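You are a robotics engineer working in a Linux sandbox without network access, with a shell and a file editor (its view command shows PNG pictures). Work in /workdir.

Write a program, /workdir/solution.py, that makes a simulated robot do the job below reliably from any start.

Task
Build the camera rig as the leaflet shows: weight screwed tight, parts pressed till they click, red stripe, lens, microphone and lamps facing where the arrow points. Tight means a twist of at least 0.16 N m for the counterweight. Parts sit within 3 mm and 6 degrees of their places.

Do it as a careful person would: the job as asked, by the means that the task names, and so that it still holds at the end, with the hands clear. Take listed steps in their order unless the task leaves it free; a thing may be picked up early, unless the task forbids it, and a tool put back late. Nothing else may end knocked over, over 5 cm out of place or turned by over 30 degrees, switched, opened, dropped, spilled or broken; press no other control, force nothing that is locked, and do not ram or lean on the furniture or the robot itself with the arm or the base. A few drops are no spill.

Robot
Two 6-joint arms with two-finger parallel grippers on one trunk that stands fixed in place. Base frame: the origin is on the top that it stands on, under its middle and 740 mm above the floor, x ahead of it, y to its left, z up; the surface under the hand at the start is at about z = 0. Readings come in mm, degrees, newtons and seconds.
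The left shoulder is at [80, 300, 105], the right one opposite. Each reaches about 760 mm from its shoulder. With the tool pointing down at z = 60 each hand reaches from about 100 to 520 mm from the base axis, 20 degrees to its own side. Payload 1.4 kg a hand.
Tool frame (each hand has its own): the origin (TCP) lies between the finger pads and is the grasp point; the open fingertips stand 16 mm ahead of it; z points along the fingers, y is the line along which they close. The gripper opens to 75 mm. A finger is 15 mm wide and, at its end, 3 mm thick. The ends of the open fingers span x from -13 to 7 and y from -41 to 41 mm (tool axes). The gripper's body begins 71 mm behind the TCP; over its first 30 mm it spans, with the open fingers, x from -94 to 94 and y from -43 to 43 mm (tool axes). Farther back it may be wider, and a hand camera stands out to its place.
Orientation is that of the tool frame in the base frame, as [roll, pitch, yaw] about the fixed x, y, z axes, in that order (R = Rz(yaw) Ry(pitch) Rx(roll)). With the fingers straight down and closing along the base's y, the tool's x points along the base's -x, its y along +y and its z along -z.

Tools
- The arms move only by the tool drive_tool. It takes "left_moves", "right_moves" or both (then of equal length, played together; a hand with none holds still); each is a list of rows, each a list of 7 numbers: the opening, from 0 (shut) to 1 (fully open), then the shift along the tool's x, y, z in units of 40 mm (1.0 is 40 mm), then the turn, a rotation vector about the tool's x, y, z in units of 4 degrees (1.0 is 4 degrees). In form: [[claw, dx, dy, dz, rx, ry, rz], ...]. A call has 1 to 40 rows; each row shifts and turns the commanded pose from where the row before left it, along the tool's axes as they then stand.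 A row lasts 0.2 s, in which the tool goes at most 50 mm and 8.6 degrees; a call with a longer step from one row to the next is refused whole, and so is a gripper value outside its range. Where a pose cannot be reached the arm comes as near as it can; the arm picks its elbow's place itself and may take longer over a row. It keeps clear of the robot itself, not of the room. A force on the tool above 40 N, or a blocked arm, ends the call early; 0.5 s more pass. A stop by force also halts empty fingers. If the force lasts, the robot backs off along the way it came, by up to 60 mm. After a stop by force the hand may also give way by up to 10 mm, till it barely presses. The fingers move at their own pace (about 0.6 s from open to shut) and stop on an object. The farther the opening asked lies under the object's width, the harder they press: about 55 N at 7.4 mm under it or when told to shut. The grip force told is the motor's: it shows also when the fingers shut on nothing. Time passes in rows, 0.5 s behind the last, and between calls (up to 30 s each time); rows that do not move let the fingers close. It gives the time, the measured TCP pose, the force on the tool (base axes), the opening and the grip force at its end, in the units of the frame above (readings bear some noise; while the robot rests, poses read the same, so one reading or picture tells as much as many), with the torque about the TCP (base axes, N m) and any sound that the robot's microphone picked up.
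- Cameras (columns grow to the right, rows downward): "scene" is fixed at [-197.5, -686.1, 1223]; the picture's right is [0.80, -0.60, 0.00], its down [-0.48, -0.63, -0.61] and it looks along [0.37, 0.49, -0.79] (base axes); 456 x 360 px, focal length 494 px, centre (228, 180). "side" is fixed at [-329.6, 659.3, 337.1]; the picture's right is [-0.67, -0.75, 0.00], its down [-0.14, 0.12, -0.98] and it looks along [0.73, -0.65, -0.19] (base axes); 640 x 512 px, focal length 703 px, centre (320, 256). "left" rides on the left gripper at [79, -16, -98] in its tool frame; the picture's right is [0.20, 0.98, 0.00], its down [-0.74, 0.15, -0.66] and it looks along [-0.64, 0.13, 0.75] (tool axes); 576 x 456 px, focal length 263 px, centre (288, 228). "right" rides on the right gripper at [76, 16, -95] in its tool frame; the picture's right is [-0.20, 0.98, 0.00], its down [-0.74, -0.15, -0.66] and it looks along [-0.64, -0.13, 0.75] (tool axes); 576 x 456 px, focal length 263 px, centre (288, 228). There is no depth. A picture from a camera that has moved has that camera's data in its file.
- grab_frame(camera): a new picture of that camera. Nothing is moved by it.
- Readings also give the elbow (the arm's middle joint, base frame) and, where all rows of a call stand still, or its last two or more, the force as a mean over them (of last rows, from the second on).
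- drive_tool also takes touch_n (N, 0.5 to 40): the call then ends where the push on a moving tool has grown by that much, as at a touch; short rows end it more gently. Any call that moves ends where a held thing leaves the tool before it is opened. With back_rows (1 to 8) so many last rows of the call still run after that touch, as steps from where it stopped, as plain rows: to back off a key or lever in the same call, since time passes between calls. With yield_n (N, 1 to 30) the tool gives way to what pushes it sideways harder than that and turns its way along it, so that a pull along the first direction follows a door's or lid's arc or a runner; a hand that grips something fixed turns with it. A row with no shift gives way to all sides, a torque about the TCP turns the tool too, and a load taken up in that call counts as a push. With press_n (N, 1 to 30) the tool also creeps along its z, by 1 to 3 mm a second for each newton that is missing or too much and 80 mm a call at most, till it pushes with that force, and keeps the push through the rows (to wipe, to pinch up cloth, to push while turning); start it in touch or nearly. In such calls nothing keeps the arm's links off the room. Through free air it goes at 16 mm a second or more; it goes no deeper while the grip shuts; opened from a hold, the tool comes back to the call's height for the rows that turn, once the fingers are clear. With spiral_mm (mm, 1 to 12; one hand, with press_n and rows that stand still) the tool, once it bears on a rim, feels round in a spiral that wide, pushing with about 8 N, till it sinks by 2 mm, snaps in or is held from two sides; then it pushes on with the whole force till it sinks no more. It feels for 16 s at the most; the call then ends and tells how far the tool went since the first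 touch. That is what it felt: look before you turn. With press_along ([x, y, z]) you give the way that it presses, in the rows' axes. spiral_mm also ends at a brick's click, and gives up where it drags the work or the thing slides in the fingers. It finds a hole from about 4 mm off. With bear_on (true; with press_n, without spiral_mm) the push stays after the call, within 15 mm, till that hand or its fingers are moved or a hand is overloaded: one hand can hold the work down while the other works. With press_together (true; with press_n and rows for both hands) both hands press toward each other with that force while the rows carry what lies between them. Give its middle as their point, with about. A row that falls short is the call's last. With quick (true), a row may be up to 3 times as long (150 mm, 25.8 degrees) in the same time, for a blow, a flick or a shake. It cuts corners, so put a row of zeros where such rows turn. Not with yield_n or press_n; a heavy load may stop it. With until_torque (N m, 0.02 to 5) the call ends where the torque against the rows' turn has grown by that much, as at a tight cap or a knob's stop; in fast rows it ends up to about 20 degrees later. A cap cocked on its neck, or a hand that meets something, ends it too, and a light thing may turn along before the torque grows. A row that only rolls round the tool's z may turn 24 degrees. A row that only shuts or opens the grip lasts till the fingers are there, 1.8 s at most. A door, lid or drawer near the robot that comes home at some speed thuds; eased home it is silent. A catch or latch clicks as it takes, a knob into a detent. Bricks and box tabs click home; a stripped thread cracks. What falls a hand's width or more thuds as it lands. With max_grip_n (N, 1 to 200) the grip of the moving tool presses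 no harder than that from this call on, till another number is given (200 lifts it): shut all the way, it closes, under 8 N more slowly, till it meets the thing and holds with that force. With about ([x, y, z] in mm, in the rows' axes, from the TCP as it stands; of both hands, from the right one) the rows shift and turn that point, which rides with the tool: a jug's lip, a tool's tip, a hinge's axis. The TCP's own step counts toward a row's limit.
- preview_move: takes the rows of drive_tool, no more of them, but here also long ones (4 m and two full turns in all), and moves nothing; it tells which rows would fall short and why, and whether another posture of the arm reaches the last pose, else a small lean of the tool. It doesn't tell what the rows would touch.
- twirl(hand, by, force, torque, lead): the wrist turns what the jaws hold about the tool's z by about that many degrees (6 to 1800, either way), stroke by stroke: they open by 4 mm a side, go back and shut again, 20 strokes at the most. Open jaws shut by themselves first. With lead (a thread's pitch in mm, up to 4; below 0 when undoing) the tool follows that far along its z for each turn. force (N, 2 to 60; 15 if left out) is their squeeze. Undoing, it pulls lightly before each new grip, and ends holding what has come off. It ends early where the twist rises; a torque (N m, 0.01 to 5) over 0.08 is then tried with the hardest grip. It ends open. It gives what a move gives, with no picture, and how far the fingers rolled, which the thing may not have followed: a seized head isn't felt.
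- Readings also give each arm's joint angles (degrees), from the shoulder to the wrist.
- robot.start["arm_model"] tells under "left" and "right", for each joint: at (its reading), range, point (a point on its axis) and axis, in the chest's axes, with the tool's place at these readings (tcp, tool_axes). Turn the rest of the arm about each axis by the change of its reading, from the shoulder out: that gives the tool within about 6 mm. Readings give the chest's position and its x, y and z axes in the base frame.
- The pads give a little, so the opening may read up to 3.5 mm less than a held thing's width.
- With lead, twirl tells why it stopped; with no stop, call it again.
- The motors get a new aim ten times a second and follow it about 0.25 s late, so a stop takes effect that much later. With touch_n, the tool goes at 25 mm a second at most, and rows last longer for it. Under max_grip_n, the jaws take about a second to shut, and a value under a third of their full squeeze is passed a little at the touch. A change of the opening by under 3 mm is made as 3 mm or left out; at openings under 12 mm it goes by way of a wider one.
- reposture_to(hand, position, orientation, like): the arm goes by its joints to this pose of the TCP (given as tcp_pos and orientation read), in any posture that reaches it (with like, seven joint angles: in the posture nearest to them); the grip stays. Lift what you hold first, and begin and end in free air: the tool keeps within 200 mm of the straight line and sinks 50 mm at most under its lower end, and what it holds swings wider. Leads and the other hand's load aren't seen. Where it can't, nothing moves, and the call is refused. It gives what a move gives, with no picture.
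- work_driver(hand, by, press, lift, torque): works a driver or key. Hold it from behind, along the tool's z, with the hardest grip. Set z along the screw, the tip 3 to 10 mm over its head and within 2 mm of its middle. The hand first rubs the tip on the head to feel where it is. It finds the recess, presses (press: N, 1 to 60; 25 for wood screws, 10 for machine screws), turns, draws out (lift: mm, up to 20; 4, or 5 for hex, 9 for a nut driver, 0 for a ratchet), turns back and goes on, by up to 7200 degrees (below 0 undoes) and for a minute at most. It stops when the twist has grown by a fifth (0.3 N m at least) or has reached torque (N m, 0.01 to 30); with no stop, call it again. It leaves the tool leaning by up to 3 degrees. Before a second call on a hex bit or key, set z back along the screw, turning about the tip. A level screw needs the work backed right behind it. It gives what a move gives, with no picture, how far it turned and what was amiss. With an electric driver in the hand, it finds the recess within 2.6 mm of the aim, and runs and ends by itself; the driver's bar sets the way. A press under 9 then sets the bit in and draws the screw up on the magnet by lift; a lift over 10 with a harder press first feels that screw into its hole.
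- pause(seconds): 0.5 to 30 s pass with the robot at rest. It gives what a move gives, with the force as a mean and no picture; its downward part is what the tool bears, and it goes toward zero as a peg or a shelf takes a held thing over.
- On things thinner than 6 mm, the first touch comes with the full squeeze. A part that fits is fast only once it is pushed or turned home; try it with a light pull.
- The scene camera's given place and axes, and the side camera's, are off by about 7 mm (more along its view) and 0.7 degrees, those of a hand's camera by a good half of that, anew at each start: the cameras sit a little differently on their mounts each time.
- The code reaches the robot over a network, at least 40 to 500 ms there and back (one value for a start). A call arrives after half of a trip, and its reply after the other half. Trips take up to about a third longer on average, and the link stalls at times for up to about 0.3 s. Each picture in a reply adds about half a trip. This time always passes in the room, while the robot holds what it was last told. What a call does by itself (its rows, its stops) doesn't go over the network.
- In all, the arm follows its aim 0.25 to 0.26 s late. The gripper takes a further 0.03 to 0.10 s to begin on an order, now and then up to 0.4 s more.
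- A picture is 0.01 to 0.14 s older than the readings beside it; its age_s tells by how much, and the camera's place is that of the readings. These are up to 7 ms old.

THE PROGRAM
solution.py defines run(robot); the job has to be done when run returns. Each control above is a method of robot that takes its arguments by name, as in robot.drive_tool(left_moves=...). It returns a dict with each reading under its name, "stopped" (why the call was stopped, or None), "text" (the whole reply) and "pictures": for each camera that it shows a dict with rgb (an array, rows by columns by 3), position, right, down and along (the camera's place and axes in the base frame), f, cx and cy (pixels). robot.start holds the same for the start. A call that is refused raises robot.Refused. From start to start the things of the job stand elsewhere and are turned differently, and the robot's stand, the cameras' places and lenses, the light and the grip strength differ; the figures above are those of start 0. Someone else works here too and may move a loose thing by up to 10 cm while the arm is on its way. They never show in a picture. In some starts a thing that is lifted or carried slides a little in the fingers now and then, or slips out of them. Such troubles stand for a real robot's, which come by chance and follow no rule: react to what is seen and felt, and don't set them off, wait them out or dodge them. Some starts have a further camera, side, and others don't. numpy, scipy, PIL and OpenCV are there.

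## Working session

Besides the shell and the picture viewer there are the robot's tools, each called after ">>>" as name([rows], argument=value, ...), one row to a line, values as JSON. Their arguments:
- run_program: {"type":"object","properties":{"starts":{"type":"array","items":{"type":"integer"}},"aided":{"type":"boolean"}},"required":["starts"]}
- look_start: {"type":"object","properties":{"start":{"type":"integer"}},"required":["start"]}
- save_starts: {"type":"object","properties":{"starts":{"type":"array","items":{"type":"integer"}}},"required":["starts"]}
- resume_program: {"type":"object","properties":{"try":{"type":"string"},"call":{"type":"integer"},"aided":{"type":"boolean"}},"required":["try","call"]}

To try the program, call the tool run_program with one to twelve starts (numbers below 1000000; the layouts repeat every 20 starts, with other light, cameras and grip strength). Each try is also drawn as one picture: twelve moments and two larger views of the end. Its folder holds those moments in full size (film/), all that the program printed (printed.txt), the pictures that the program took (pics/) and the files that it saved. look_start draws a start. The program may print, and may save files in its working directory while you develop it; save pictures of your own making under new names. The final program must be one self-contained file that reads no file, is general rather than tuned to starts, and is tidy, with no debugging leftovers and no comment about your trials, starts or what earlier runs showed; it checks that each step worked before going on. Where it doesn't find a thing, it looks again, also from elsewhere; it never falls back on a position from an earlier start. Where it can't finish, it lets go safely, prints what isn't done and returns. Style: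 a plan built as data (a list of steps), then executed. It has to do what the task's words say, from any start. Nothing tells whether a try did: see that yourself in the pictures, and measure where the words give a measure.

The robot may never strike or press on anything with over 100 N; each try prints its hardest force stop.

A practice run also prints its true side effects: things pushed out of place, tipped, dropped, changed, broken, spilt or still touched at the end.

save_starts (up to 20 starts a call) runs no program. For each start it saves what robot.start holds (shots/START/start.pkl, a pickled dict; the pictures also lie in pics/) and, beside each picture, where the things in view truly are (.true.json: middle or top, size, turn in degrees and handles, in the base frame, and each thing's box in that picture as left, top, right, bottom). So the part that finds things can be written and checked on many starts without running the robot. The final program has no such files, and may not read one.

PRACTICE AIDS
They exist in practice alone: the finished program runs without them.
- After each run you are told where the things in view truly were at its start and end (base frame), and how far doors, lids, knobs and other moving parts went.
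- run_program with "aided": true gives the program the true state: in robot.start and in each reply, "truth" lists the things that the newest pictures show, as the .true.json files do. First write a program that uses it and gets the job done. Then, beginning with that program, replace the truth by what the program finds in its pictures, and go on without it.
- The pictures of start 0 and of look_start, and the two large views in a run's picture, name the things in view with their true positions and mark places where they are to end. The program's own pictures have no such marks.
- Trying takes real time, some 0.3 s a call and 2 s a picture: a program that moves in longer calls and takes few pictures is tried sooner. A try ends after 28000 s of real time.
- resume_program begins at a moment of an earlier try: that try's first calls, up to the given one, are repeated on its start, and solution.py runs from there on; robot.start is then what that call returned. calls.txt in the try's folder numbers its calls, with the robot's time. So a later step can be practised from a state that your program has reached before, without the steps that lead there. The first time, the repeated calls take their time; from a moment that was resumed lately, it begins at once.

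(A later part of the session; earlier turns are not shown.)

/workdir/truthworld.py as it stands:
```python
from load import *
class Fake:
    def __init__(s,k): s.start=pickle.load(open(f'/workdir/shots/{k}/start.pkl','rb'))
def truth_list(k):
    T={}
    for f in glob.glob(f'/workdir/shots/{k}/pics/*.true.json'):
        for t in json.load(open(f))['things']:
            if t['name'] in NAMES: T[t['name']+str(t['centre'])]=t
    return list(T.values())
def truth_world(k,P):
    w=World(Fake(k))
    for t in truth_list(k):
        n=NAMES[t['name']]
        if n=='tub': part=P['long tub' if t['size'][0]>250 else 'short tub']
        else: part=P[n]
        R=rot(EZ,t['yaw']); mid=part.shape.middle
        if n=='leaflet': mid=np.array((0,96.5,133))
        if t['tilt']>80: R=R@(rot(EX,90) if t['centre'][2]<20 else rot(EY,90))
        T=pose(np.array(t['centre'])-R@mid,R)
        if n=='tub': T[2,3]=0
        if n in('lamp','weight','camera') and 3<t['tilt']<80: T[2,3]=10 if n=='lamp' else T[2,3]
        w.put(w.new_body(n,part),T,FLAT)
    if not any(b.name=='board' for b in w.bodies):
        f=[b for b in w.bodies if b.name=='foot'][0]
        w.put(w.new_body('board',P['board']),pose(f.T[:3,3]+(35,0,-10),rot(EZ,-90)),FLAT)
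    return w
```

```bash
cd /workdir && cat fake.py && uniq v/plan_017_start119.txt | tail -80 | cut -c1-200
```

```text
from truthworld import *
class FakeRobot:
    class Refused(Exception): pass
    def __init__(s,start): s.start=start; s.T={h:tool_reading(start,h) for h in('left','right')}; s.o={'left':75.,'right':75.}; s.job=None; s.clock=0; s.least={}
    def reply(s,**k):
        r=dict(stopped=None,text='',**k)
        for h,T in s.T.items():
            r.update({h+'_tcp_pos':T[:3,3].round(2).tolist(),h+'_orientation':Rotation.from_matrix(T[:3,:3]).as_euler('xyz',degrees=True).tolist(),h+'_opening':s.o[h],h+'_contact_force':[0,0,0],h+'_moment':[0,0,0],h+'_grip_force':0})
        return r
    def pause(s,seconds): return s.reply()
    def drive_tool(s,**k):
        extra={}
        for a in s.job.world.arms:
            rows=k.get(a.name+'_moves',[]); assert len(rows)<=40
            for row in rows:
                assert norm(row[1:4])*40<=50 and norm(row[4:])*4<=8.6 and 0<=row[0]<=1,row
                T=nudged(s.T[a.name],np.r_[np.array(row[1:4])*40,np.radians(np.array(row[4:])*4)]); s.clock+=.2
                q=solve_joints(inv(a.given_base)@T)
                if np.minimum(q-JOINT_RANGES[:,0],JOINT_RANGES[:,1]-q).min()<-1:
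                    r=s.reply(); r['text']='out of reach %s'%q.round(); say('   OUT OF REACH',a.name,q.round()); return r
                s.T[a.name]=T
            if rows:
                claw=rows[-1][0]*75; held=s.job.world.held_by(a)
                if claw>0: s.o[a.name]=claw
                elif not held and len(rows)==1 and not any(rows[0]) and s.o[a.name]>3: s.o[a.name]=a.grip.width-.4 if 'max_grip_n' in k else 47.5
                elif not held and s.o[a.name]!=47.5 and max(map(norm,rows))>.2: s.o[a.name]=0.
                if len(rows)==2 and rows[0]==rows[1] and any(rows[0][1:]): extra['heard']='snap'
        s.clock+=.7
        r=s.reply(**extra)
        if 'until_torque' in k: s.n=getattr(s,'n',0)+1
        if getattr(s,'n',0)>5: r['left_moment']=r['right_moment']=[0,0,.5]
        return r
    def grab_frame(s,camera):
        w=s.job.world; a=w.arms[camera=='right']; p=dict(s.start['pictures'][camera]); C=s.T[camera]@a.given_mount
        true=a.place(s.T[camera])@a.mount; img=np.zeros((456*2,576*2,3),np.uint8); img[:]=COLOURS['other']; polys=[]
        for b in w.known():
            T=inv(true)@b.place()
            for so in b.shape.solids:
                for pl,f in zip(so.planes,so.faces):
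                    P=apply(T,so.swollen(f,pl[:3]))
                    if (T[:3,:3]@pl[:3])@P[0]>=0: continue
                    Q=[]
                    for u,v in zip(P,np.roll(P,-1,0)):
                        if u[2]>10: Q.append(u)
                        if (u[2]>10)!=(v[2]>10): Q.append(u+(v-u)*(10-u[2])/(v[2]-u[2]))
                    if len(Q)>2: Q=np.array(Q); polys.append(({'board':1e5,'foot':1e4*(so is b.shape.solids[0])}.get(b.name,0)+norm(P.mean(0)),Q,PALETTE[so.stuff]))
        for d,Q,c in sorted(polys,key=lambda x:-x[0]):
            cv2.fillConvexPoly(img,(((Q[:,:2]/Q[:,2:]*p['f']+[p['cx'],p['cy']])*2-.5)*16).round().astype(np.int32),c.tolist(),cv2.LINE_8,4)
        p.update(rgb=cv2.resize(img,(576,456),interpolation=cv2.INTER_AREA),position=C[:3,3],right=C[:3,0],down=C[:3,1],along=C[:3,2])
        return dict(stopped=None,text='',pictures={camera:p})
def fake_job(k):
    f=FakeRobot(pickle.load(open(f'/workdir/shots/{k}/start.pkl','rb'))); job=Job(Recorder(f)); f.job=job; w=job.world
    B=truth_world(k,job.parts).bodies
    for b in B:
        w.put(getattr(job,b.name) if b.name in('foot','board','stand') else w.new_body(b.name,b.part),b.T,FLAT/3)
    for b in w.bodies:
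        if b.name=='filter' and job.stand.found: w.put(b,inv(job.stand.T)@b.T,FLAT/3,job.stand)
    w.cov[:72,:72]*=0.01; job.done=PLAN[:1]; job.eyes.rounds=1
    for a in w.arms: a.claw=0; job.hands.follow(a,[a.joints(),HOME,mirrored(a,PARKED)])
    instrument(job,False); return job,f
   OUT OF REACH right [77. 33. 16. 96. 63. 61.]
  #1553 drive r 3  [287.13, 100.76, 329.87] F [0, 0, 0] o 23.0 out of reach [77. 33. 16. 96. 63. 61.] 
     CHECK filter moved [0.0, 0.0, 0.0, 0.0, 0.0, 0.0] est [298.2, 98.4, 288.2, 1.1, 5.1, -90.0]
 LEG line_up filter right grip 1 tilt 68 cost 20.2 last #1553
  #1554 drive l 15  [227.15, 504.55, 235.22] F [0, 0, 0] o 0.0  
  #1555 drive r 3  [287.19, 100.39, 341.12] F [0, 0, 0] o 23.0  
  #1556 drive l 15  [241.79, 210.99, 288.89] F [0, 0, 0] o 0.0  
     CHECK foot moved [0.0, 0.0, 0.0, 0.0, 0.0, 0.0] est [319.0, -19.6, 27.1, -0.0, 0.0, -90.0]
     CHECK filter moved [0.0, 0.0, 0.0, 0.0, 0.0, 0.0] est [298.9, 101.5, 299.2, 2.3, 10.3, -89.8]
   OUT OF REACH right [77. 33. 16. 96. 63. 61.]
  #1557 drive r 6  [287.13, 100.75, 329.87] F [0, 0, 0] o 23.0 out of reach [77. 33. 16. 96. 63. 61.] 
   OUT OF REACH right [77. 33. 16. 96. 63. 61.]
  #1558 drive r 3  [287.13, 100.75, 329.87] F [0, 0, 0] o 23.0 out of reach [77. 33. 16. 96. 63. 61.] 
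   OUT OF REACH right [77. 33. 16. 96. 63. 61.]
  #1559 drive r 3  [287.13, 100.75, 329.87] F [0, 0, 0] o 23.0 out of reach [77. 33. 16. 96. 63. 61.] 
     CHECK filter moved [0.0, 0.0, 0.0, 0.0, 0.0, 0.0] est [298.2, 98.4, 288.2, 1.1, 5.1, -90.0]
   OUT OF REACH right [77. 33. 16. 96. 63. 61.]
  #1560 drive r 3  [287.13, 100.75, 329.87] F [0, 0, 0] o 23.0 out of reach [77. 33. 16. 96. 63. 61.] 
   OUT OF REACH right [77. 33. 16. 96. 63. 61.]
  #1561 drive r 3  [287.13, 100.75, 329.87] F [0, 0, 0] o 23.0 out of reach [77. 33. 16. 96. 63. 61.] 
   OUT OF REACH right [77. 33. 16. 96. 63. 61.]
  #1562 drive r 3  [287.13, 100.75, 329.87] F [0, 0, 0] o 23.0 out of reach [77. 33. 16. 96. 63. 61.] 
     CHECK filter moved [0.0, 0.0, 0.0, 0.0, 0.0, 0.0] est [298.2, 98.4, 288.2, 1.1, 5.1, -90.0]
   OUT OF REACH right [77. 33. 16. 96. 63. 61.]
  #1563 drive r 3  [287.13, 100.75, 329.87] F [0, 0, 0] o 23.0 out of reach [77. 33. 16. 96. 63. 61.] 
   OUT OF REACH right [77. 33. 16. 96. 63. 61.]
  #1564 drive r 3  [287.13, 100.75, 329.87] F [0, 0, 0] o 23.0 out of reach [77. 33. 16. 96. 63. 61.] 
   OUT OF REACH right [77. 33. 16. 96. 63. 61.]
  #1565 drive r 3  [287.13, 100.75, 329.87] F [0, 0, 0] o 23.0 out of reach [77. 33. 16. 96. 63. 61.] 
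     CHECK filter moved [0.0, 0.0, 0.0, 0.0, 0.0, 0.0] est [298.2, 98.4, 288.2, 1.1, 5.1, -90.0]
 LEG line_up filter right grip 1 tilt 68 cost 20.2 last #1565
  #1566 drive l 15  [227.14, 504.56, 235.22] F [0, 0, 0] o 0.0  
  #1567 drive r 3  [287.19, 100.39, 341.12] F [0, 0, 0] o 23.0  
  #1568 drive l 15  [241.79, 210.99, 288.9] F [0, 0, 0] o 0.0  
     CHECK foot moved [0.0, 0.0, 0.0, 0.0, 0.0, 0.0] est [319.0, -19.6, 27.1, -0.0, 0.0, -90.0]
     CHECK filter moved [0.0, 0.0, 0.0, 0.0, 0.0, 0.0] est [298.9, 101.5, 299.2, 2.3, 10.3, -89.8]
   OUT OF REACH right [77. 33. 16. 96. 63. 61.]
  #1569 drive r 6  [287.13, 100.75, 329.87] F [0, 0, 0] o 23.0 out of reach [77. 33. 16. 96. 63. 61.] 
   OUT OF REACH right [77. 33. 16. 96. 63. 61.]
  #1570 drive r 3  [287.13, 100.75, 329.87] F [0, 0, 0] o 23.0 out of reach [77. 33. 16. 96. 63. 61.] 
   OUT OF REACH right [77. 33. 16. 96. 63. 61.]
  #1571 drive r 3  [287.13, 100.75, 329.87] F [0, 0, 0] o 23.0 out of reach [77. 33. 16. 96. 63. 61.] 
     CHECK filter moved [0.0, 0.0, 0.0, 0.0, 0.0, 0.0] est [298.2, 98.4, 288.2, 1.1, 5.1, -90.0]
   OUT OF REACH right [77. 33. 16. 96. 63. 61.]
  #1572 drive r 3  [287.13, 100.75, 329.87] F [0, 0, 0] o 23.0 out of reach [77. 33. 16. 96. 63. 61.] 
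   OUT OF REACH right [77. 33. 16. 96. 63. 61.]
  #1573 drive r 3  [287.13, 100.75, 329.87] F [0, 0, 0] o 23.0 out of reach [77. 33. 16. 96. 63. 61.] 
   OUT OF REACH right [77. 33. 16. 96. 63. 61.]
  #1574 drive r 3  [287.13, 100.75, 329.87] F [0, 0, 0] o 23.0 out of reach [77. 33. 16. 96. 63. 61.] 
     CHECK filter moved [0.0, 0.0, 0.0, 0.0, 0.0, 0.0] est [298.2, 98.4, 288.2, 1.1, 5.1, -90.0]
   OUT OF REACH right [77. 33. 16. 96. 63. 61.]
  #1575 drive r 3  [287.13, 100.75, 329.87] F [0, 0, 0] o 23.0 out of reach [77. 33. 16. 96. 63. 61.] 
   OUT OF REACH right [77. 33. 16. 96. 63. 61.]
  #1576 drive r 3  [287.13, 100.75, 329.87] F [0, 0, 0] o 23.0 out of reach [77. 33. 16. 96. 63. 61.] 
   OUT OF REACH right [77. 33. 16. 96. 63. 61.]
  #1577 drive r 3  [287.13, 100.75, 329.87] F [0, 0, 0] o 23.0 out of reach [77. 33. 16. 96. 63. 61.] 
     CHECK filter moved [0.0, 0.0, 0.0, 0.0, 0.0, 0.0] est [298.2, 98.4, 288.2, 1.1, 5.1, -90.0]
SETBACK #1577 Setback('the second filter could not be brought to its seat')
  #1578 drive l 15  [227.15, 504.56, 235.22] F [0, 0, 0] o 0.0  
 LEG put_away filter #1578
 LEG put_down filter right grip 1 tilt 68 cost 3.2  #1578
 LEG line_up filter right grip 1 tilt 68 cost 3.2  #1578
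  #1579 drive r 35  [315.95, -309.29, 127.25] F [0, 0, 0] o 23.0  
  #1580 drive l 31  [386.32, -129.02, 128.68] F [0, 0, 0] o 0.0  
     CHECK stand moved [0.0, 0.0, 0.0, 0.0, 0.0, 0.0] est [298.5, -309.3, 18.1, -0.0, -0.0, -90.0]
     CHECK filter moved [0.0, 0.0, 0.0, 0.0, 0.0, 0.0] est [323.2, -309.3, 81.8, -1.0, 0.1, -90.1]
  #1581 drive r 5  [315.35, -309.25, 110.54] F [0, 0, 0] o 23.0  
     CHECK filter moved [0.0, 0.0, 0.0, 0.0, 0.0, 0.0] est [323.5, -309.4, 65.0, -0.0, -0.0, -90.0]
  #1582 drive r 8  [315.28, -309.25, 99.54] F [0, 0, 0] o 23.0  
     ENTERED [0.0, -0.0, 5.0, 0.0, 0.0, -0.0] of 12.0
  #1583 drive r 2  [315.26, -309.25, 96.54] F [0, 0, 0] o 23.0  
  #1584 drive r 2  [315.24, -309.25, 93.54] F [0, 0, 0] o 23.0  
  #1585 drive r 2  [315.22, -309.25, 90.54] F [0, 0, 0] o 23.0  
  #1586 drive r 2  [315.2, -309.25, 87.54] F [0, 0, 0] o 23.0  
  #1587 drive r 1  [315.2, -309.25, 87.54] F [0, 0, 0] o 36.07558384537697  
  #1588 drive r 3  [315.33, -309.25, 107.54] F [0, 0, 0] o 36.07558384537697  
  #1589 drive r 3  [315.58, -309.26, 142.54] F [0, 0, 0] o 36.07558384537697  
     CHECK filter moved [0.0, 0.0, 0.0, 0.0, 0.0, 0.0] est [323.5, -309.4, 49.0, -0.0, -0.0, -90.0]
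  #1590 drive r 7  [315.79, -309.27, 170.88] F [0, 0, 0] o 36.07558384537697  
  #1591 drive r 11  [237.68, -509.42, 239.08] F [0, 0, 0] o 36.07558384537697  
```

```bash
cd /workdir && cat src/e_arm.py src/h_planning.py
```

```text
# ---------------------------------------------------------------- the arms

JOINT_PLACES = np.array([(0, 0, 0), (20, 0, 0), (0, 0, 264.1), (0, 0, 252.2), (0, 0, 74.0), (0, 0, 0)])
JOINT_AXES = (2, 1, 1, 1, 0, 2)
JOINT_RANGES = np.array([(-110, 110), (-60, 116), (18, 159), (-72, 100), (-80, 80), (-116, 116)], float)
JOINT_STIFFNESS = np.array([300, 380, 330, 29, 20, 12], float)
WRIST_TO_TCP = np.array([44.0, 0, 166.3])
LINK_MASSES = ((1, 1.4, (0, 0, 132)), (2, 1.0, (0, 0, 126)), (3, 0.45, (-40, 0, 74)),
               (4, 0.4, (0, 0, 35)), (5, 0.7, (9, 0, 86)))
FULL_OPENING = 75.0
# A finger's cross-sections: z, lowest x, highest x, thickness.
FINGER = np.array([(15.5, -4, 7.5, 3), (0, -16, 9, 6), (-20, -33, 10, 12), (-38, -47, 11, 17), (-62, -64, 11, 23)])


def link_frames(q):
    """The frames of the six links and of the tool at joint angles q, from the shoulder's base."""
    angles = np.radians(q)
    frames = np.empty(angles.shape[:-1] + (7, 4, 4))
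    T = np.eye(4)
    for j, axis in enumerate(JOINT_AXES):
        step = np.tile(pose(JOINT_PLACES[j]), angles.shape[:-1] + (1, 1))
        a, b = (axis + 1) % 3, (axis + 2) % 3
        step[..., a, a] = step[..., b, b] = np.cos(angles[..., j])
        step[..., b, a] = np.sin(angles[..., j])
        step[..., a, b] = -step[..., b, a]
        frames[..., j, :, :] = T = T @ step
    frames[..., 6, :, :] = T @ pose(WRIST_TO_TCP)
    return frames


def solve_joints(T):
    """Joint angles for tool poses T. Out of reach, the elbow comes out straight."""
    shoulder, upper, fore, link = np.linalg.norm(JOINT_PLACES[1:5], axis=1)
    wrist = T[..., :3, 3] - T[..., :3, :3] @ WRIST_TO_TCP
    heading = np.arctan2(wrist[..., 1], wrist[..., 0])
    outward = np.stack([np.cos(heading), np.sin(heading), 0 * heading], -1)
    x, z = T[..., :3, 0], T[..., :3, 2]
    pitch = np.arctan2((z * outward).sum(-1), z[..., 2]) % (2 * np.pi)
    side = np.arcsin(np.clip((z * cross(outward, EZ)).sum(-1), -1, 1))
    hinge = np.cos(pitch)[..., None] * outward - np.sin(pitch)[..., None] * EZ
    roll = np.arctan2((x * cross(z, hinge)).sum(-1), (x * hinge).sum(-1))
    r = (wrist * outward).sum(-1) - shoulder - link * np.sin(pitch)
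    h = wrist[..., 2] - link * np.cos(pitch)
    elbow = np.arccos(np.clip((r * r + h * h - upper ** 2 - fore ** 2) / (2 * upper * fore), -1, 1))
    lean = np.arctan2(r, h) - np.arctan2(fore * np.sin(elbow), upper + fore * np.cos(elbow))
    return np.degrees(np.stack([heading, lean, elbow, pitch - lean - elbow, side, roll], -1))


def gravity_torques(frames):
    torques = np.zeros(frames.shape[:-3] + (6,))
    for link, mass, place in LINK_MASSES:
        middle = frames[..., link, :3, :] @ np.r_[place, 1]
        for j in range(link + 1):
            moment = cross(middle - frames[..., j, :3, 3], -9.81e-3 * mass * EZ)
            torques[..., j] += (moment * frames[..., j, :3, JOINT_AXES[j]]).sum(-1)
    return torques


def finger_outlines(opening):
    """Corners of convex pieces that cover the fingers and their slide, in the tool's frame."""
    pieces = [box((-92, 8), max(opening + 46, 70), (-72, -61), 'hand').corners,
              box((-92, 10), 90, (-110, -72), 'hand').corners]
    for side in (-1, 1):
        rings = [[(x, side * (opening / 2 + y), z) for x in (x0, x1) for y in (0, thick)]
                 for z, x0, x1, thick in FINGER]
        pieces += [np.array(a + b) for a, b in zip(rings, rings[1:])]
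    return pieces


def ball_row(start, end, radius, count):
    return np.c_[np.linspace(start, end, count), np.full(count, radius)]


def finger_balls(opening):
    """Balls (x, y, z, radius) that fill both fingers."""
    rows = []
    for z in (14, 9, 3, -4, -12, -21, -32, -44, -56):
        x0, x1, thick = [np.interp(-z, -FINGER[:, 0], column) for column in FINGER.T[1:]]
        radius = thick / 2
        for side in (-1, 1):
            y = side * (opening / 2 + radius)
            rows.append(ball_row((x0 + radius / 2, y, z), (x1 - radius / 2, y, z), radius,
                                 int((x1 - x0) / (radius + 6)) + 2))
    return np.concatenate(rows)


WRIST_BALLS = ball_row((-44, 0, -105), (-44, 0, -180), 35, 4)


def hand_balls(opening, cameras=np.array([(80, -16, -97), (80, 16, -97)])):
    """Balls that fill the gripper with its fingers and its camera, which is on one side or the other."""
    edge = max(32, opening / 2 + 10)
    return np.concatenate(
        [finger_balls(opening), WRIST_BALLS, [(-80, 0, -95, 22)], np.c_[cameras + (9, 0, -9), np.full(len(cameras), 24)]]
        + [ball_row((-10, 0, -125), camera + (5, 0, -10), 11, 6) for camera in cameras]
        + [ball_row((-82, y, -70), (0, y, -70), 16, 5) for y in np.linspace(-edge, edge, 5)])


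LINK_BALLS = ((1, ball_row((0, 0, 140), (0, 0, 264), 46, 4)), (2, ball_row((-45, 0, 10), (0, 0, 252), 40, 7)),
              (3, ball_row((-15, 0, 0), (-58, 0, 74), 42, 3)))


def tool_reading(reply, hand):
    R = Rotation.from_euler('xyz', reply[f'{hand}_orientation'], degrees=True).as_matrix()
    return pose(reply[f'{hand}_tcp_pos'], R)


class Arm:
    """One arm: its readings, and the estimate of how its true pose differs from them."""

    # The unknowns: joint offsets, sag and play under gravity, and small steps of
    # the base, of the camera's mount and of the tool (whatever else is left).
    OFFSET, SAG, PLAY, BASE, MOUNT, REST = (slice(6 * i, 6 * i + 6) for i in range(6))
    REST_SPREAD = spread(0.8, 0.2)
    SPREAD = np.r_[(1.5, 1.5, 1.5, 3.5, 3, 3), (0, 0.12, 0.12, 0.4, 0.4, 0.4), (0, 0.2, 0.2, 0.25, 0.25, 0.25),
                   spread(15, 0.5), spread(4, 0.5), REST_SPREAD]

    def __init__(self, name, start):
        self.name = name
        self.side = 1 if name == 'left' else -1
        joints = np.array(start['arm_model'][name]['point']) + start['chest position']
        self.given_base = pose((*joints[0, :2], joints[1, 2]))
        self.errors = np.zeros(len(self.SPREAD))
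        self.slots = self.grip = None
        self.reading = tool_reading(start, name)
        self.claw = self.opening = min(start[f'{name}_opening'], FULL_OPENING)
        self.given_mount = inv(self.reading) @ View(start['pictures'][name]).T

    def correct(self, step):
        self.errors += step

    @property
    def base(self):
        return nudged(self.given_base, self.errors[self.BASE])

    @property
    def mount(self):
        return nudged(self.given_mount, self.errors[self.MOUNT])

    def deflection(self, q):
        torques = gravity_torques(link_frames(q))
        return (self.errors[self.OFFSET] + self.errors[self.SAG] * torques
                + self.errors[self.PLAY] * np.tanh(torques / 0.08))

    def joints(self, reading=None):
        """The true joint angles at a reading of the tool's pose."""
        q = solve_joints(inv(self.given_base) @ (self.reading if reading is None else reading))
        return q + self.deflection(q)

    def place(self, reading=None):
        """The tool's true pose."""
        return nudged(self.tool_at(self.joints(reading)), self.errors[self.REST])

    def tool_at(self, q):
        return self.base @ link_frames(q)[..., 6, :, :]

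    def solve(self, T):
        return solve_joints(inv(self.base) @ T)

    def eased(self, T):
        """The tool poses T, leant outwards about the TCP as far as the wrist needs to reach them."""
        T = T.copy()
        for _ in range(3):
            q = self.solve(T)
            excess = np.clip(q[..., 3] - min(self.errors[self.OFFSET][3], 0) - JOINT_RANGES[3, 1] + 4, 0, 15)
            heading = np.radians(q[..., 0])
            axis = np.stack([np.sin(heading), -np.cos(heading), 0 * heading], -1)
            lean = Rotation.from_rotvec((0.7 * np.radians(excess)[..., None] * axis).reshape(-1, 3))
            T[..., :3, :3] = lean.as_matrix().reshape(T[..., :3, :3].shape) @ T[..., :3, :3]
        return T

    def readings_at(self, true, margin=-np.inf):
        """What the tool's pose reads at true joint angles, which are kept within a margin of their limits."""
        q = true
        for _ in range(3):
            q = true - self.deflection(q)
        return self.given_base @ link_frames(np.clip(q, *(JOINT_RANGES + (margin, -margin)).T))[..., 6, :, :]

    def readings_for(self, T):
        """What the tool's pose reads when it truly is at T."""
        return self.readings_at(self.solve(T @ inv(nudged(np.eye(4), self.errors[self.REST]))))

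    def margin(self, q):
        """Degrees to the nearest joint limit, both as read and as it truly is."""
        offset = self.errors[self.OFFSET]
        low, high = JOINT_RANGES[:, 0] + np.maximum(offset, 0), JOINT_RANGES[:, 1] + np.minimum(offset, 0)
        return np.minimum(q - low, high - q).min(-1)

    def jacobian(self, size):
        """The tool's step for a step of each unknown."""
        frames = link_frames(self.joints())
        back = inv(frames[6])
        turns = np.radians([adjoint(back @ frames[j])[:, 3 + axis] for j, axis in enumerate(JOINT_AXES)]).T
        torques = gravity_torques(frames)
        J = np.zeros((6, size))
        J[:, self.slots] = np.hstack([turns, turns * torques, turns * np.tanh(torques / 0.08),
                                      adjoint(back), np.zeros((6, 6)), np.eye(6)])
        return J

    def lead(self, force, point):
        """The pose to aim at, so that the soft joints put a force (N) on a point that does not give way."""
        q = solve_joints(inv(self.given_base) @ self.reading)
        frames = self.base @ link_frames(self.joints())
        torques = [cross(point - frames[j, :3, 3], force) @ frames[j, :3, axis] / 1000 for j, axis in enumerate(JOINT_AXES)]
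        return self.given_base @ link_frames(q + np.degrees(torques / JOINT_STIFFNESS))[6]

    def link_balls(self, q):
        """Balls that fill the links at joint angles q, in the base frame."""
        frames = self.base @ link_frames(q)
        return np.concatenate([carried(frames[..., link, :, :], balls) for link, balls in LINK_BALLS], -2)

    def hand_balls(self, opening):
        return hand_balls(opening, self.mount[None, :3, 3])

    def balls(self):
        """Balls that fill the whole arm as it stands."""
        return np.concatenate([self.link_balls(self.joints()), carried(self.place(), self.hand_balls(self.opening))])


# ---------------------------------------------------------------- planning moves

HOME = np.array([0, -15, 81, 84, 0, 0], float)
BACK_OFF = 55.0
LIFT = 25.0
ENOUGH_ROOM = 25.0


class Setback(Exception):
    """Something went otherwise than planned, and the step is to be taken up afresh."""


class Miss(Setback):
    """A setback that has left everything where it is known to be."""


class Room:
    """What one arm has to keep clear of, as rounded boxes, above the table."""

    def __init__(self, world, arm, without=(), alone=False):
        """alone is for plans that are carried out when the other arm is out of the way."""
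        self.world, self.arm, self.boxes = world, arm, []
        for body in world.known():
            if body not in without and body.parent is not arm:
                place = body.place()
                for T, low, high, rounding in body.part.boxes:
                    self.add(place @ T, low, high, rounding + (0 if body.part.exact else world.caution))
        self.add(pose(), (-15, -15, 0), (15, 15, 85), 40)
        self.add(pose(100 * EZ, rot(EY, -22)), (-5, -5, 0), (5, 5, 700), 25)
        for other in world.arms:
            self.add(other.base, (-20, -25, -100), (30, 25, 0), 40)
            if other is not arm and not alone:
                self.add_arm(other, other.joints())

    def add_arm(self, arm, q):
        self.add(arm.tool_at(q), (-80, -45, -190), (90, 45, 0), 25)
        for ball in arm.link_balls(q):
            self.add(pose(), ball[:3], ball[:3], ball[3] + 10)

    def add(self, T, low, high, rounding):
        middle, half = apply(T, np.add(low, high) / 2), np.subtract(high, low) / 2
        reach = np.abs(T[:3, :3]) @ half + rounding + ENOUGH_ROOM
        self.boxes.append([np.float32(v) for v in (middle, T[:3, :3], half, rounding, reach)])

    def gaps(self, balls):
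        """The distance from each set of balls to the table and to each box, up to ENOUGH_ROOM."""
        low, high = (balls[..., :3] - balls[..., 3:]).min(1), (balls[..., :3] + balls[..., 3:]).max(1)
        gaps = np.full((1 + len(self.boxes), len(balls)), ENOUGH_ROOM, np.float32)
        gaps[0] = low[:, 2]
        for row, (middle, R, half, rounding, reach) in zip(gaps[1:], self.boxes):
            near = np.flatnonzero(((low < middle + reach) & (high > middle - reach)).all(1))
            if len(near):
                out = np.abs((balls[near, :, :3] - middle).reshape(-1, 3) @ R) - half
                deepest = np.minimum(np.maximum(np.maximum(out[:, 0], out[:, 1]), out[:, 2]), 0)
                np.maximum(out, 0, out=out)
                distance = (np.sqrt(np.einsum('ij,ij->i', out, out)) + deepest).reshape(len(near), -1)
                row[near] = (distance - balls[near, :, 3]).min(1) - rounding
        return np.minimum(gaps.T, ENOUGH_ROOM)

    def arm_gaps(self, q, balls):
        """The same for the links and these balls on the tool, at each of the joint angles q."""
        return np.minimum(self.gaps(self.arm.link_balls(q)), self.gaps(carried(self.arm.tool_at(q), balls)))

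    def arm_clearance(self, q, balls):
        return self.arm_gaps(q, balls).min(1)

    def route(self, goal, balls, searches=((300, 0), (500, 7))):
        """Joint angles to go through, so that the arm and the balls on its tool stay clear.

        If no plain way will do, each of the searches has so many tries and lets the arm come this much closer."""
        arm, start = self.arm, self.arm.joints()
        ends = self.arm_gaps(np.array([start, goal]), balls)
        ends = np.minimum(ends, np.maximum(ends.min(1, keepdims=True), 6))

        def raised(q, share):
            return q + share * (HOME - q) * [0, 1, 1, 1, 1, 0]

        def above(q, height):
            higher = arm.solve(shifted(arm.tool_at(q), height * EZ))
            return higher if arm.margin(higher) > 2 else raised(q, height / 200)

        def exits(q):
            behind = arm.solve(arm.tool_at(q) @ np.array([pose(-mm * EZ) for mm in (30, 60, 100)]))
            return [above(q, 30), above(q, 80), *behind[arm.margin(behind) > 2]]

        def free(a, b, closer=0):
            q = joint_steps(arm, a, b, 14, 5)
            tips = arm.tool_at(np.r_[[start, goal], q])[:, :3, 3]
            away = np.linalg.norm(tips[2:, None] - tips[:2], axis=2, keepdims=True)
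            needed = np.minimum((np.minimum(0.8 * ends, ends - 1) + 0.15 * away).min(1), ENOUGH_ROOM - 5)
            return (self.arm_gaps(q, balls) >= needed - np.minimum(closer, np.abs(needed) / 2 + 1)).all()

        options = [[]] + [[raised((start + goal) / 2, share)] for share in (0.3, 0.6)]
        options += [[above(start, height), above(goal, height)] for height in (50, 100)]
        options += [[raised(start, share), raised(goal, share)] for share in (0.3, 0.6, 1)]
        options += [[above(start, 70), raised(start, share), raised(goal, share), above(goal, 70)] for share in (0.7, 1)]
        for vias in options:
            if all(arm.margin(q) > 0 for q in vias) and all(map(free, [start, *vias], [*vias, goal])):
                return [start, *vias, goal]
        for tries, closer in searches:
            trees = [[[q]] + [[q, out] for out in exits(q) if free(q, out, closer)] for q in (start, goal)]
            corners = explore(trees, lambda a, b: free(a, b, closer), tries, self.world.chance())
            if corners:
                return corners
        raise Miss(f'there is no clear way for the {arm.name} arm')

    def ways_out(self, tools, balls, rises):
        """How an open hand best leaves the tool poses: two poses on its way, and the least room along it.

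        It backs off along its fingers or, where rises allows it, goes straight up."""
        arm, poses, rooms = self.arm, [], []
        for way, allowed in ((-tools[:, :3, 2], True), (np.broadcast_to(EZ, (len(tools), 3)), rises)):
            stages = np.array([tools, tools])
            stages[..., :3, 3] += np.array([20, BACK_OFF])[:, None, None] * way
            stages = arm.eased(stages)
            q = arm.solve(stages)
            lean = np.degrees(np.arccos(np.minimum((stages[0, :, :3, 1] * tools[:, :3, 1]).sum(1), 1)))
            room = np.where((arm.margin(q).min(0) > 0) & (lean < 12) & allowed, ENOUGH_ROOM, -np.inf)
            if rooms:
                room[rooms[0] > 12] = -np.inf
            for stage, allowance in zip(q, (2, 6)):
                live = np.flatnonzero(room > 0)
                room[live] = np.minimum(room[live], self.arm_clearance(stage[live], balls) - allowance - lean[live] / 4)
            poses.append(stages)
            rooms.append(room)
        return np.where((rooms[0] >= rooms[1])[:, None, None], *poses), np.maximum(*rooms)

    def ill_luck(self, tools):
        """A cost for tool poses like those at which this arm has had a setback."""
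        costs = np.zeros(len(tools))
        for T in (T for arm, T in self.world.mishaps if arm is self.arm):
            alike = (tools[:, :3, :3] * T[:3, :3]).sum((1, 2)) > 1 + 2 * np.cos(np.radians(29))
            costs += 2.5 * (alike & (np.linalg.norm(tools[:, :3, 3] - T[:3, 3], axis=1) < 100))
        return costs

    def grasp_costs(self, part, places, depth, wanted=True, skew=0):
        """For each place of a part and each grasp: the cost of taking it there, and in which of its like poses.

        depth is how far it has to go straight up. skew is a turn of the tool that the part is left to follow."""
        arm = self.arm
        tools = places[:, None, None] @ part.symmetries[:, None] @ (part.grasps @ pose(R=rot(EX, skew)))
        costs = np.full(tools.shape[:3], np.inf)
        possible = np.broadcast_to(wanted, costs.shape) & (tools[..., 2, 2] < 0.3)
        for grip in dict.fromkeys(part.grips):
            index = np.nonzero(possible & [grip is other for other in part.grips])
            q = arm.solve(np.array([tools[index], pose((depth + 1) * EZ) @ tools[index]]))
            margin, balls = arm.margin(q).min(0), arm.hand_balls(grip.opening(0))
            room = np.where(margin > 0, ENOUGH_ROOM, 0)
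            room[room > 1] = self.arm_clearance(q[0, room > 1], balls)
            if (room > 1).any():
                index, margin, q, room = tuple(i[room > 1] for i in index), margin[room > 1], q[0, room > 1], room[room > 1]
                rises = part.rises[index[2]] & (places[index[0], 2, 2] > 0.97)
                lifted = arm.solve(arm.eased(pose((depth + LIFT) * EZ) @ tools[index]))
                room = np.min([room, self.ways_out(tools[index], balls, rises)[1],
                               np.where(arm.margin(lifted) > 0, self.arm_clearance(lifted, balls) - 2, 0)], 0)
                strain = 6 / (margin + 3) + 6 / (np.abs(room) + 2) + 8 / (q[:, 2] + 1) + abs(skew) / 6
                costs[index] = np.where(room > 1, strain + self.ill_luck(tools[index]), np.inf)
        return costs.min(1), costs.argmin(1)


def explore(trees, free, tries, chance):
    """Grows two trees of ways through joint angles, from a start and from a goal. Returns a way between them, or None."""
    ends = np.array([tree[0][0] for tree in trees])
    low = np.maximum(np.minimum(ends.min(0) - (25, 0, 0, 0, 20, 30), (90, -35, 45, 45, 0, 90)), JOINT_RANGES[:, 0] + 4)
    high = np.minimum(np.maximum(ends.max(0) + (25, 0, 0, 0, 20, 30), (-90, 5, 100, 95, 0, -90)), JOINT_RANGES[:, 1] - 4)

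    def distance(a, b):
        return norm((a - b) * (1, 1, 1, 0.6, 0.5, 0.3))

    for k in range(tries):
        own, other, aim = trees[k % 2], trees[1 - k % 2], chance.uniform(low, high)
        way = min(own, key=lambda way: distance(way[-1], aim))
        q = way[-1] + (aim - way[-1]) * min(1, chance.uniform(5, 45) / distance(way[-1], aim))
        if free(way[-1], q):
            own.append(way + [q])
            back = min(other, key=lambda way: distance(way[-1], q))
            if free(q, back[-1]):
                rest, corners = (own[-1] + back[::-1])[::-1 if k % 2 else 1], []
                while len(rest) > 1:
                    corners.append(rest[0])
                    rest = rest[next((j for j in range(len(rest) - 1, 1, -1) if free(rest[0], rest[j])), 1):]
                return corners + rest
    return None


def joint_steps(arm, start, goal, mm, degrees):
    """Joint angles from start (left out) to goal, in steps of the tool no longer than given."""
    shares = np.linspace(0, 1, 25)
    tools = arm.tool_at(start + shares[:, None] * (goal - start))
    steps = np.array([gap(a, b) for a, b in zip(tools, tools[1:])]) / (mm, degrees)
    effort = np.r_[0, np.cumsum(steps.max(1) + 1e-6)]
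    marks = np.linspace(0, effort[-1], int(np.ceil(effort[-1])) + 1)[1:]
    return start + np.interp(marks, effort, shares)[:, None] * (goal - start)
```

```bash
cd /workdir && cat src/i_motion.py src/k_legs.py
```

```text
# ---------------------------------------------------------------- moving the hands

PARKED = np.array([50, -15, 81, 84, 0, 0], float)
MIRROR = np.array([-1, 1, 1, 1, -1, -1])


def mirrored(arm, q):
    """Joint angles written for the left arm, for either arm."""
    return np.array(q, float) * (1 if arm.side > 0 else MIRROR)


def parked(arm):
    return np.abs(arm.joints() - mirrored(arm, PARKED)).max() < 10


class Hands:
    """Moves the tools to true poses, always from where they were last read."""

    def __init__(self, robot, world):
        self.robot, self.world = robot, world

    def rows(self, arm, steps, **options):
        """Plays steps of the tool (mm and radians, in its own axes), in as many calls as it takes."""
        rows = [[float(v) for v in (arm.claw / FULL_OPENING, *(step[:3] / 40), *(np.degrees(step[3:]) / 4))]
                for step in steps]
        for k in range(0, len(rows), 40):
            reply = self.robot.drive_tool(**{f'{arm.name}_moves': rows[k:k + 40]}, **options)
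            self.world.read(reply)
            self.notice_mishaps(reply)
            if reply['stopped'] or 'out of reach' in reply['text']:
                break
        return reply

    def notice_mishaps(self, reply):
        for body in self.world.known():
            if body.held and body.parent.claw == 0 and body.parent.opening < min(0.4 * body.parent.grip.width, 3):
                self.world.doubt(body)
                body.T = body.parent = None
                raise Setback(f'the {body.name} slipped out of the fingers')
        if 'pop' in str(reply.get('heard', '')):
            raise Setback('a part was heard coming off')

    def steer(self, arm, readings, **options):
        aims = [arm.reading]
        for aim in readings:
            start, count = aims[-1], int(1 + max(np.divide(gap(aims[-1], aim), (45, 8.2))))
            aims += [between(start, aim, (k + 1) / count) for k in range(count)]
        return self.rows(arm, list(map(difference, aims, aims[1:])), **options)

    def drive(self, arm, poses, **options):
        return self.steer(arm, arm.readings_for(np.array(poses)), **options)

    def line(self, arm, goal, mm=12.0):
        """Goes straight to a pose. If the other arm is in the way with nothing in its hand, that is parked."""
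        start = arm.place()
        distance, angle = gap(start, goal)
        count = int(min(40, 1 + max(distance / mm, angle / 4)))
        reply = self.drive(arm, [between(start, goal, (k + 1) / count) for k in range(count)])
        other = self.world.other(arm)
        if 'other arm' in reply['text'] and not self.world.held_by(other) and not parked(other):
            self.park(other)
            self.line(arm, goal, mm)

    def shift(self, arm, by, mm=4.0):
        self.line(arm, shifted(arm.place(), by), mm)

    def settle(self, arm, goal, mm=0.8, tries=5, point=(0, 0, 0)):
        """Creeps up on a pose until a point on the tool reads right; in height it may be three times as far off."""
        for attempt in range(tries):
            off = apply(goal, point) - apply(arm.place(), point)
            if norm(off * (1, 1, 0.33)) < mm and gap(arm.place(), goal)[1] < 1 + mm / 2:
                return
            self.line(arm, between(arm.place(), goal, 0.6 if attempt and norm(off) < 3 else 1), 4)

    def grip(self, arm, opening, **options):
        arm.claw = opening
        return self.rows(arm, [np.zeros(6)], **options)

    def push(self, arm, point, newtons, mm, enough=lambda: False):
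        """Takes a point on the tool straight down, by mm at most, until it bears with a force or enough(); eases off.

        The force is told from how far the soft joints trail their aim. What they give aside is made up for."""
        start = arm.place()
        down = difference(*arm.readings_for(np.array([start, shifted(start, -EZ)])))
        give = difference(arm.reading, arm.lead(-EZ, point))

        def sinking(T):
            return (point - apply(T @ inv(start), point))[2]

        softness, sent, drift = sinking(nudged(start, give)), np.zeros(6), np.zeros(6)
        aimed = sunk = load = 0.0
        while load < newtons and sunk < mm and not enough():
            aimed += 3
            aim = aimed * down + max(load - 2, 0) * (give - softness * down) + drift
            if self.rows(arm, [(aim - sent) / 2] * 2)['stopped']:
                return
            sent, sunk = aim, sinking(arm.place())
            load = (aimed - sunk) / softness
            drift += 0.6 * difference(arm.place(), shifted(start, -sunk * EZ))
            drift /= max(1, norm(drift / spread(5, 3)))
        if load > 3:
            self.rows(arm, [((sunk - 0.15 * load) * down - sent) / 4] * 4)

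    def feel_round(self, arm):
        """Lets the held thing feel for its hole from the rim."""
        along = [float(v) for v in arm.place()[:3, :3].T @ -EZ]
        if not self.rows(arm, np.zeros((6, 6)), press_n=8, press_along=along, spiral_mm=7)['stopped']:
            self.shift(arm, 3 * EZ)

    def burden(self, arm, swing=0.0):
        """Balls that fill the hand and what it holds, which may swing this far, in the tool's frame."""
        held, balls = self.world.held_by(arm), arm.hand_balls(max(arm.opening, arm.claw))
        return np.r_[balls, carried(held.T, held.part.balls) + (0, 0, 0, swing)] if held else balls

    def follow(self, arm, corners):
        """Goes through joint angles, slowing at each corner."""
        path = []
        for a, b in zip(corners, corners[1:]):
            steps = joint_steps(arm, a, b, 28, 7)
            path += [(2 * a + steps[0]) / 3, *steps[:-1], (2 * b + np.r_[[a], steps][-2]) / 3, b]
        if self.steer(arm, arm.readings_at(np.array(path), 2))['stopped']:
            self.grip(arm, arm.claw)
            raise Setback(f'the {arm.name} arm was stopped on its way')

    def travel(self, arm, goal):
        """Takes the arm to joint angles by a clear way."""
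        self.world.goals[arm] = arm.tool_at(goal)
        for _ in range(3):
            self.follow(arm, Room(self.world, arm).route(goal, self.burden(arm)))
            distance, angle = gap(arm.place(), arm.tool_at(goal))
            if distance < 15 and angle < 4:
                return
        raise Miss(f'the {arm.name} arm did not get where it was sent')

    def rise(self, arm):
        """Takes a low hand straight up, if there is room for that."""
        tool = arm.place()
        if tool[2, 3] < 150:
            q = arm.solve(arm.eased(np.array([shifted(tool, z * EZ) for z in np.linspace(0, 160 - tool[2, 3], 8)])))
            gaps = Room(self.world, arm).arm_gaps(q, self.burden(arm))
            if arm.margin(q[1:]).min() > 0 and (gaps > np.minimum(gaps[0] - 1, 5)).all():
                self.steer(arm, arm.readings_at(q[1:], 1))

    def park(self, arm):
        if not parked(arm):
            self.travel(arm, mirrored(arm, PARKED))

    def make_way(self, arm):
        self.park(self.world.other(arm))


# ---------------------------------------------------------------- choosing grasps

REGRASP_COST = 5.0
SKEWS = (0, 9, -9)


class Target:
    """Poses that a body may be put at, how deep it goes in there, with which grasps, and what it costs to go on."""

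    def __init__(self, places, depth=0.0, wanted=True, onward=0.0):
        self.places, self.depth, self.wanted = np.array(places), depth, wanted
        self.onward = np.broadcast_to(onward, len(self.places))


class Leg:
    """One hand's share in moving a body: to a place, or into the other hand.

    The body is first renamed to its like pose. In that frame the tool takes it at 'take' and has it at 'hold'."""

    def __init__(self, cost=np.inf, arm=None, part=None, grasp=None, like=None, hold=None, skew=0, place=None):
        self.cost, self.arm, self.like, self.hold, self.place = cost, arm, like, hold, place
        self.last, self.next = False, None
        if part:
            self.grip, self.rises, self.take = part.grips[grasp], part.rises[grasp], hold @ pose(R=rot(EX, skew))

    def suits(self, body):
        """Whether the body lies in the leg's hand as planned."""
        return body.parent is self.arm and max(gap(inv(body.T), self.hold)) < 5


def cheapest(*legs):
    return min(legs, key=lambda leg: leg.cost)


class Mover:
    """Plans how a body gets to its seat, if need be by way of other places or of the other hand."""

    def __init__(self, world, body, depth=0.0):
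        """depth is how deep the body now sits in something."""
        self.world, self.body, self.part = world, body, body.part
        self.rooms = [Room(world, arm, [body], alone=True) for arm in world.arms]
        if body.held:
            self.part = self.part.with_grasp(inv(body.T), body.parent.grip)
            self.takes = np.full((2, 1, len(self.part.grasps)), np.inf)
            self.likes, self.skews = np.zeros((2,) + self.takes.shape, int)
            self.takes[world.arms.index(body.parent), 0, -1] = 0
        else:
            options = [self.costs(Target([body.place()], depth), skew) for skew in SKEWS[:1 if depth else None]]
            costs, likes = np.swapaxes(options, 0, 1)
            self.skews, self.takes = costs.argmin(0), costs.min(0) + self.part.costs
            self.likes = np.take_along_axis(likes, self.skews[None], 0)[0].astype(int)

    def costs(self, target, skew=0, wanted=(True, True)):
        """Costs and like poses, each by arm, place and grasp."""
        found = [room.grasp_costs(self.part, target.places, target.depth, want & target.wanted, skew)
                 for room, want in zip(self.rooms, wanted)]
        return np.array([costs for costs, _ in found]), np.array([likes for _, likes in found])

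    def ends(self, target):
        """What it costs to get to the target with each arm and grasp."""
        return (self.costs(target)[0] + target.onward[:, None]).min(1, keepdims=True) + self.part.costs

    def taking(self, cost, a, g, like=0, place=None):
        first, second = self.part.symmetries[[self.likes[a, 0, g], like]]
        return Leg(cost, self.world.arms[a], self.part, g, first @ inv(second), second @ self.part.grasps[g],
                   SKEWS[self.skews[a, 0, g]], place)

    def leg(self, target):
        """The best leg to one of the target's places."""
        if not len(target.places):
            return Leg()
        puts, likes = self.costs(target, wanted=np.isfinite(self.takes[:, 0]))
        way = np.linalg.norm(target.places[:, :3, 3] - self.body.place()[:3, 3], axis=1)
        total = self.takes + puts + (target.onward + way / 400)[:, None]
        a, p, g = np.unravel_index(total.argmin(), total.shape)
        return self.taking(total[a, p, g], a, g, likes[a, p, g], target.places[p])

    def by_way_of(self, stops, target):
        """The best leg to one of the stops, from which a second one gets to the target."""
        ends, best = self.ends(target), Leg()
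        for batch in np.array_split(stops.places, 1 + len(stops.places) // 200):
            onward = (self.costs(Target(batch, stops.depth), wanted=np.isfinite(ends[:, 0]))[0] + ends).min((0, 2))
            onward += np.linalg.norm(batch[:, :3, 3] - target.places[0, :3, 3], axis=1) / 400 + 1
            good = np.isfinite(onward)
            best = cheapest(best, self.leg(Target(batch[good], stops.depth, onward=onward[good])))
            if best.cost < 1.5 * REGRASP_COST:
                break
        return best

    def hand_to_hand(self, target):
        """The best leg into the other hand, from which the body gets to the target with at most one more handover."""
        part, ends = self.part, self.ends(target)[:, 0]
        for _ in range(2):
            further, options = np.full(ends.shape, np.inf), []
            for a in (0, 1):
                for g in np.argsort(ends[1 - a])[:min(30, np.isfinite(ends[1 - a]).sum())]:
                    for hold in part.symmetries @ part.grasps[g]:
                        room = part.room_beside(hold, part.grips[g])
                        costs = np.where(room > 2, ends[1 - a, g] + 3 + 12 / np.abs(room), np.inf)
                        further[a] = np.minimum(further[a], costs + part.costs)
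                        costs += self.takes[a, 0]
                        options += [(costs[h], a, h, g, hold) for h in np.flatnonzero(np.isfinite(costs))]
            for cost, a, h, g, hold in sorted(options, key=lambda option: option[0])[:25]:
                leg = self.taking(cost, a, h)
                leg.next = Leg(0, self.world.arms[1 - a], part, g, np.eye(4), hold)
                leg.place = self.meeting(leg)
                if leg.place is not None:
                    return leg
            ends = further
        return Leg()

    def meeting(self, leg):
        """A pose of the body in the air at which it can pass from the leg's hand to the next; or None."""
        chance, count = self.world.chance(), 30000
        places = np.tile(np.eye(4), (count, 1, 1))
        places[:, :3, :3] = Rotation.from_quat(chance.normal(size=(count, 4))).as_matrix()
        places[:, :3, 3] = chance.uniform((130, -150, 100), (450, 150, 420), (count, 3))
        costs, balls = places[:, 2, 3] / 300, []
        for side in (leg, leg.next):
            for back in (0, BACK_OFF):
                margin = side.arm.margin(side.arm.solve(places @ side.hold @ pose(-back * EZ)))
                places, costs = places[margin > 5], (costs + 5 / np.maximum(margin, 5))[margin > 5]
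        if not len(places):
            return None
        for side in (leg, leg.next):
            room, arm = self.rooms[self.world.arms.index(side.arm)], side.arm
            q = arm.solve(np.array([places @ side.hold @ pose(-back * EZ) for back in (0, BACK_OFF)]))
            costs += np.abs(q[0] - HOME)[:, 1:4].sum(1) / 300
            for stage in q:
                clear = room.arm_clearance(stage, np.r_[arm.hand_balls(40), carried(inv(side.hold), self.part.balls)])
                costs += np.where(clear > 8, 20 / np.abs(clear), np.inf)
            balls.append(np.concatenate([arm.link_balls(q[0]), carried(arm.tool_at(q[0]), WRIST_BALLS)], 1))
        costs[apart(*balls) < 20] = np.inf
        return places[costs.argmin()] if np.isfinite(costs).any() else None

    def free_places(self, R, site):
        """Poses in random order at which the body, turned by R, lies flat and clear of the rest and of the site."""
        board = next(body for body in self.world.bodies if body.name == 'board')
        chance, count = self.world.chance(), 3000
        places = stepped(np.c_[chance.uniform((140, -480), (520, 480), (count, 2)), np.zeros((count, 3)),
                               chance.uniform(-np.pi, np.pi, count)])
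        lying = pose(R=R)
        lying[2, 3] = -apply(lying, self.part.balls[:, :3])[:, 2].min()
        places = places @ lying
        points = apply(inv(board.place()), carried(places, self.part.balls)[..., :3])
        beyond = (np.abs(points[..., :2]) - board.shape.high[:2]).max(2)
        on_board = beyond.max(1) < -6
        places[on_board, 2, 3] += BOARD_TOP
        places = places[on_board | (beyond.min(1) > 8)]
        room = Room(self.world, self.world.arms[0], [self.body, board], alone=True)
        room.add(*site, 15)
        return places[room.gaps(carried(places, self.part.balls))[:, 1:].min(1) > 15][:1000]

    def towards(self, seat, site, slots=None):
        """The next leg towards a seat. A body that only stands in slots may also pass from hand to hand."""
        best = self.leg(seat)
        best.last = True
        if best.cost < REGRASP_COST + 1:
            return best
        stops = slots or Target(self.free_places(np.eye(3), site))
        best = cheapest(best, self.by_way_of(stops, seat))
        if np.isinf(best.cost) and slots:
            best = self.hand_to_hand(seat)
        elif np.isinf(best.cost) and angle_between(self.body.place()[:3, 2], EZ) > 5:
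            nearness = np.linalg.norm(stops.places[:, :3, 3] - seat.places[0, :3, 3], axis=1) / 100
            near = np.argsort(nearness)[:300]
            upright = Target(stops.places[near], onward=nearness[near])
            best = cheapest(self.leg(upright), self.by_way_of(self.aside(site), upright))
        return self.away(site, slots) if np.isinf(best.cost) and self.body.held else best

    def away(self, site, slots=None):
        """A leg that gets the held body out of the hand: upright if that can be done, if need be a little askew."""
        axis = self.part.grasps[-1][:3, 1]
        turns = [side @ rot(axis, sign * lean) for sides in (SIDES_DOWN[:1], SIDES_DOWN[1:])
                 for lean in range(0, 48, 8) for side in sides for sign in (1, -1)[:1 + bool(lean)]]
        targets = itertools.chain([slots] if slots else [], (Target(self.free_places(R, site)) for R in turns))
        return next((leg for leg in map(self.leg, targets) if np.isfinite(leg.cost)), Leg())

    def aside(self, site):
        """Free places for the body, on the side that is now lowest."""
        return Target(self.free_places(max(SIDES_DOWN, key=lambda R: R[2] @ self.body.place()[2, :3]), site))


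def fingertip_pose(world, body):
    """The arm and the pose of its shut hand that best bear on a body's crown, and the point on the tool that does."""
    turns = np.array([rot(EZ, heading) @ rot(EY, 180 - lean) @ rot(EZ, roll) for lean in range(5, 55, 5)
                      for heading in range(0, 360, 15) for roll in range(0, 360, 90)])
    corners = np.array([(x, y, FINGER[0, 0]) for x in FINGER[0, 1:3] for y in (-FINGER[0, 3], FINGER[0, 3])])
    weights = np.exp(-turns[:, 2] @ corners.T)
    tips = weights @ corners / weights.sum(1, keepdims=True)
    tools = np.tile(np.eye(4), (len(turns), 1, 1))
    tools[:, :3, :3], tools[:, :3, 3] = turns, apply(body.place(), body.part.crown) - (turns @ tips[..., None])[..., 0]
    options = []
    for arm in world.arms:
        low, near, high = q = arm.solve(np.array([pose(z * EZ) @ tools for z in (-12, 15, LIFT)]))
        margin, balls = arm.margin(q).min(0), arm.hand_balls(0)
        index = np.flatnonzero(margin > 3)
        if len(index):
            room = np.minimum(Room(world, arm, alone=True).arm_clearance(near[index], balls) - 6,
                              Room(world, arm, [body], alone=True).arm_clearance(low[index], balls))
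            way = np.linalg.norm(tools[index, :3, 3] - arm.place()[:3, 3], axis=1)
            costs = 4 * turns[index, 2, 2] + 6 / margin[index] + 6 / np.maximum(room, 0.1) + way / 600
            options += [(cost, arm, k) for cost, k, clear in zip(costs, index, room) if clear > 2]
    if not options:
        raise Setback(f'there is no room to press on the {body.name}')
    _, arm, k = min(options, key=lambda option: option[0])
    return arm, tools[k], tips[k]
```

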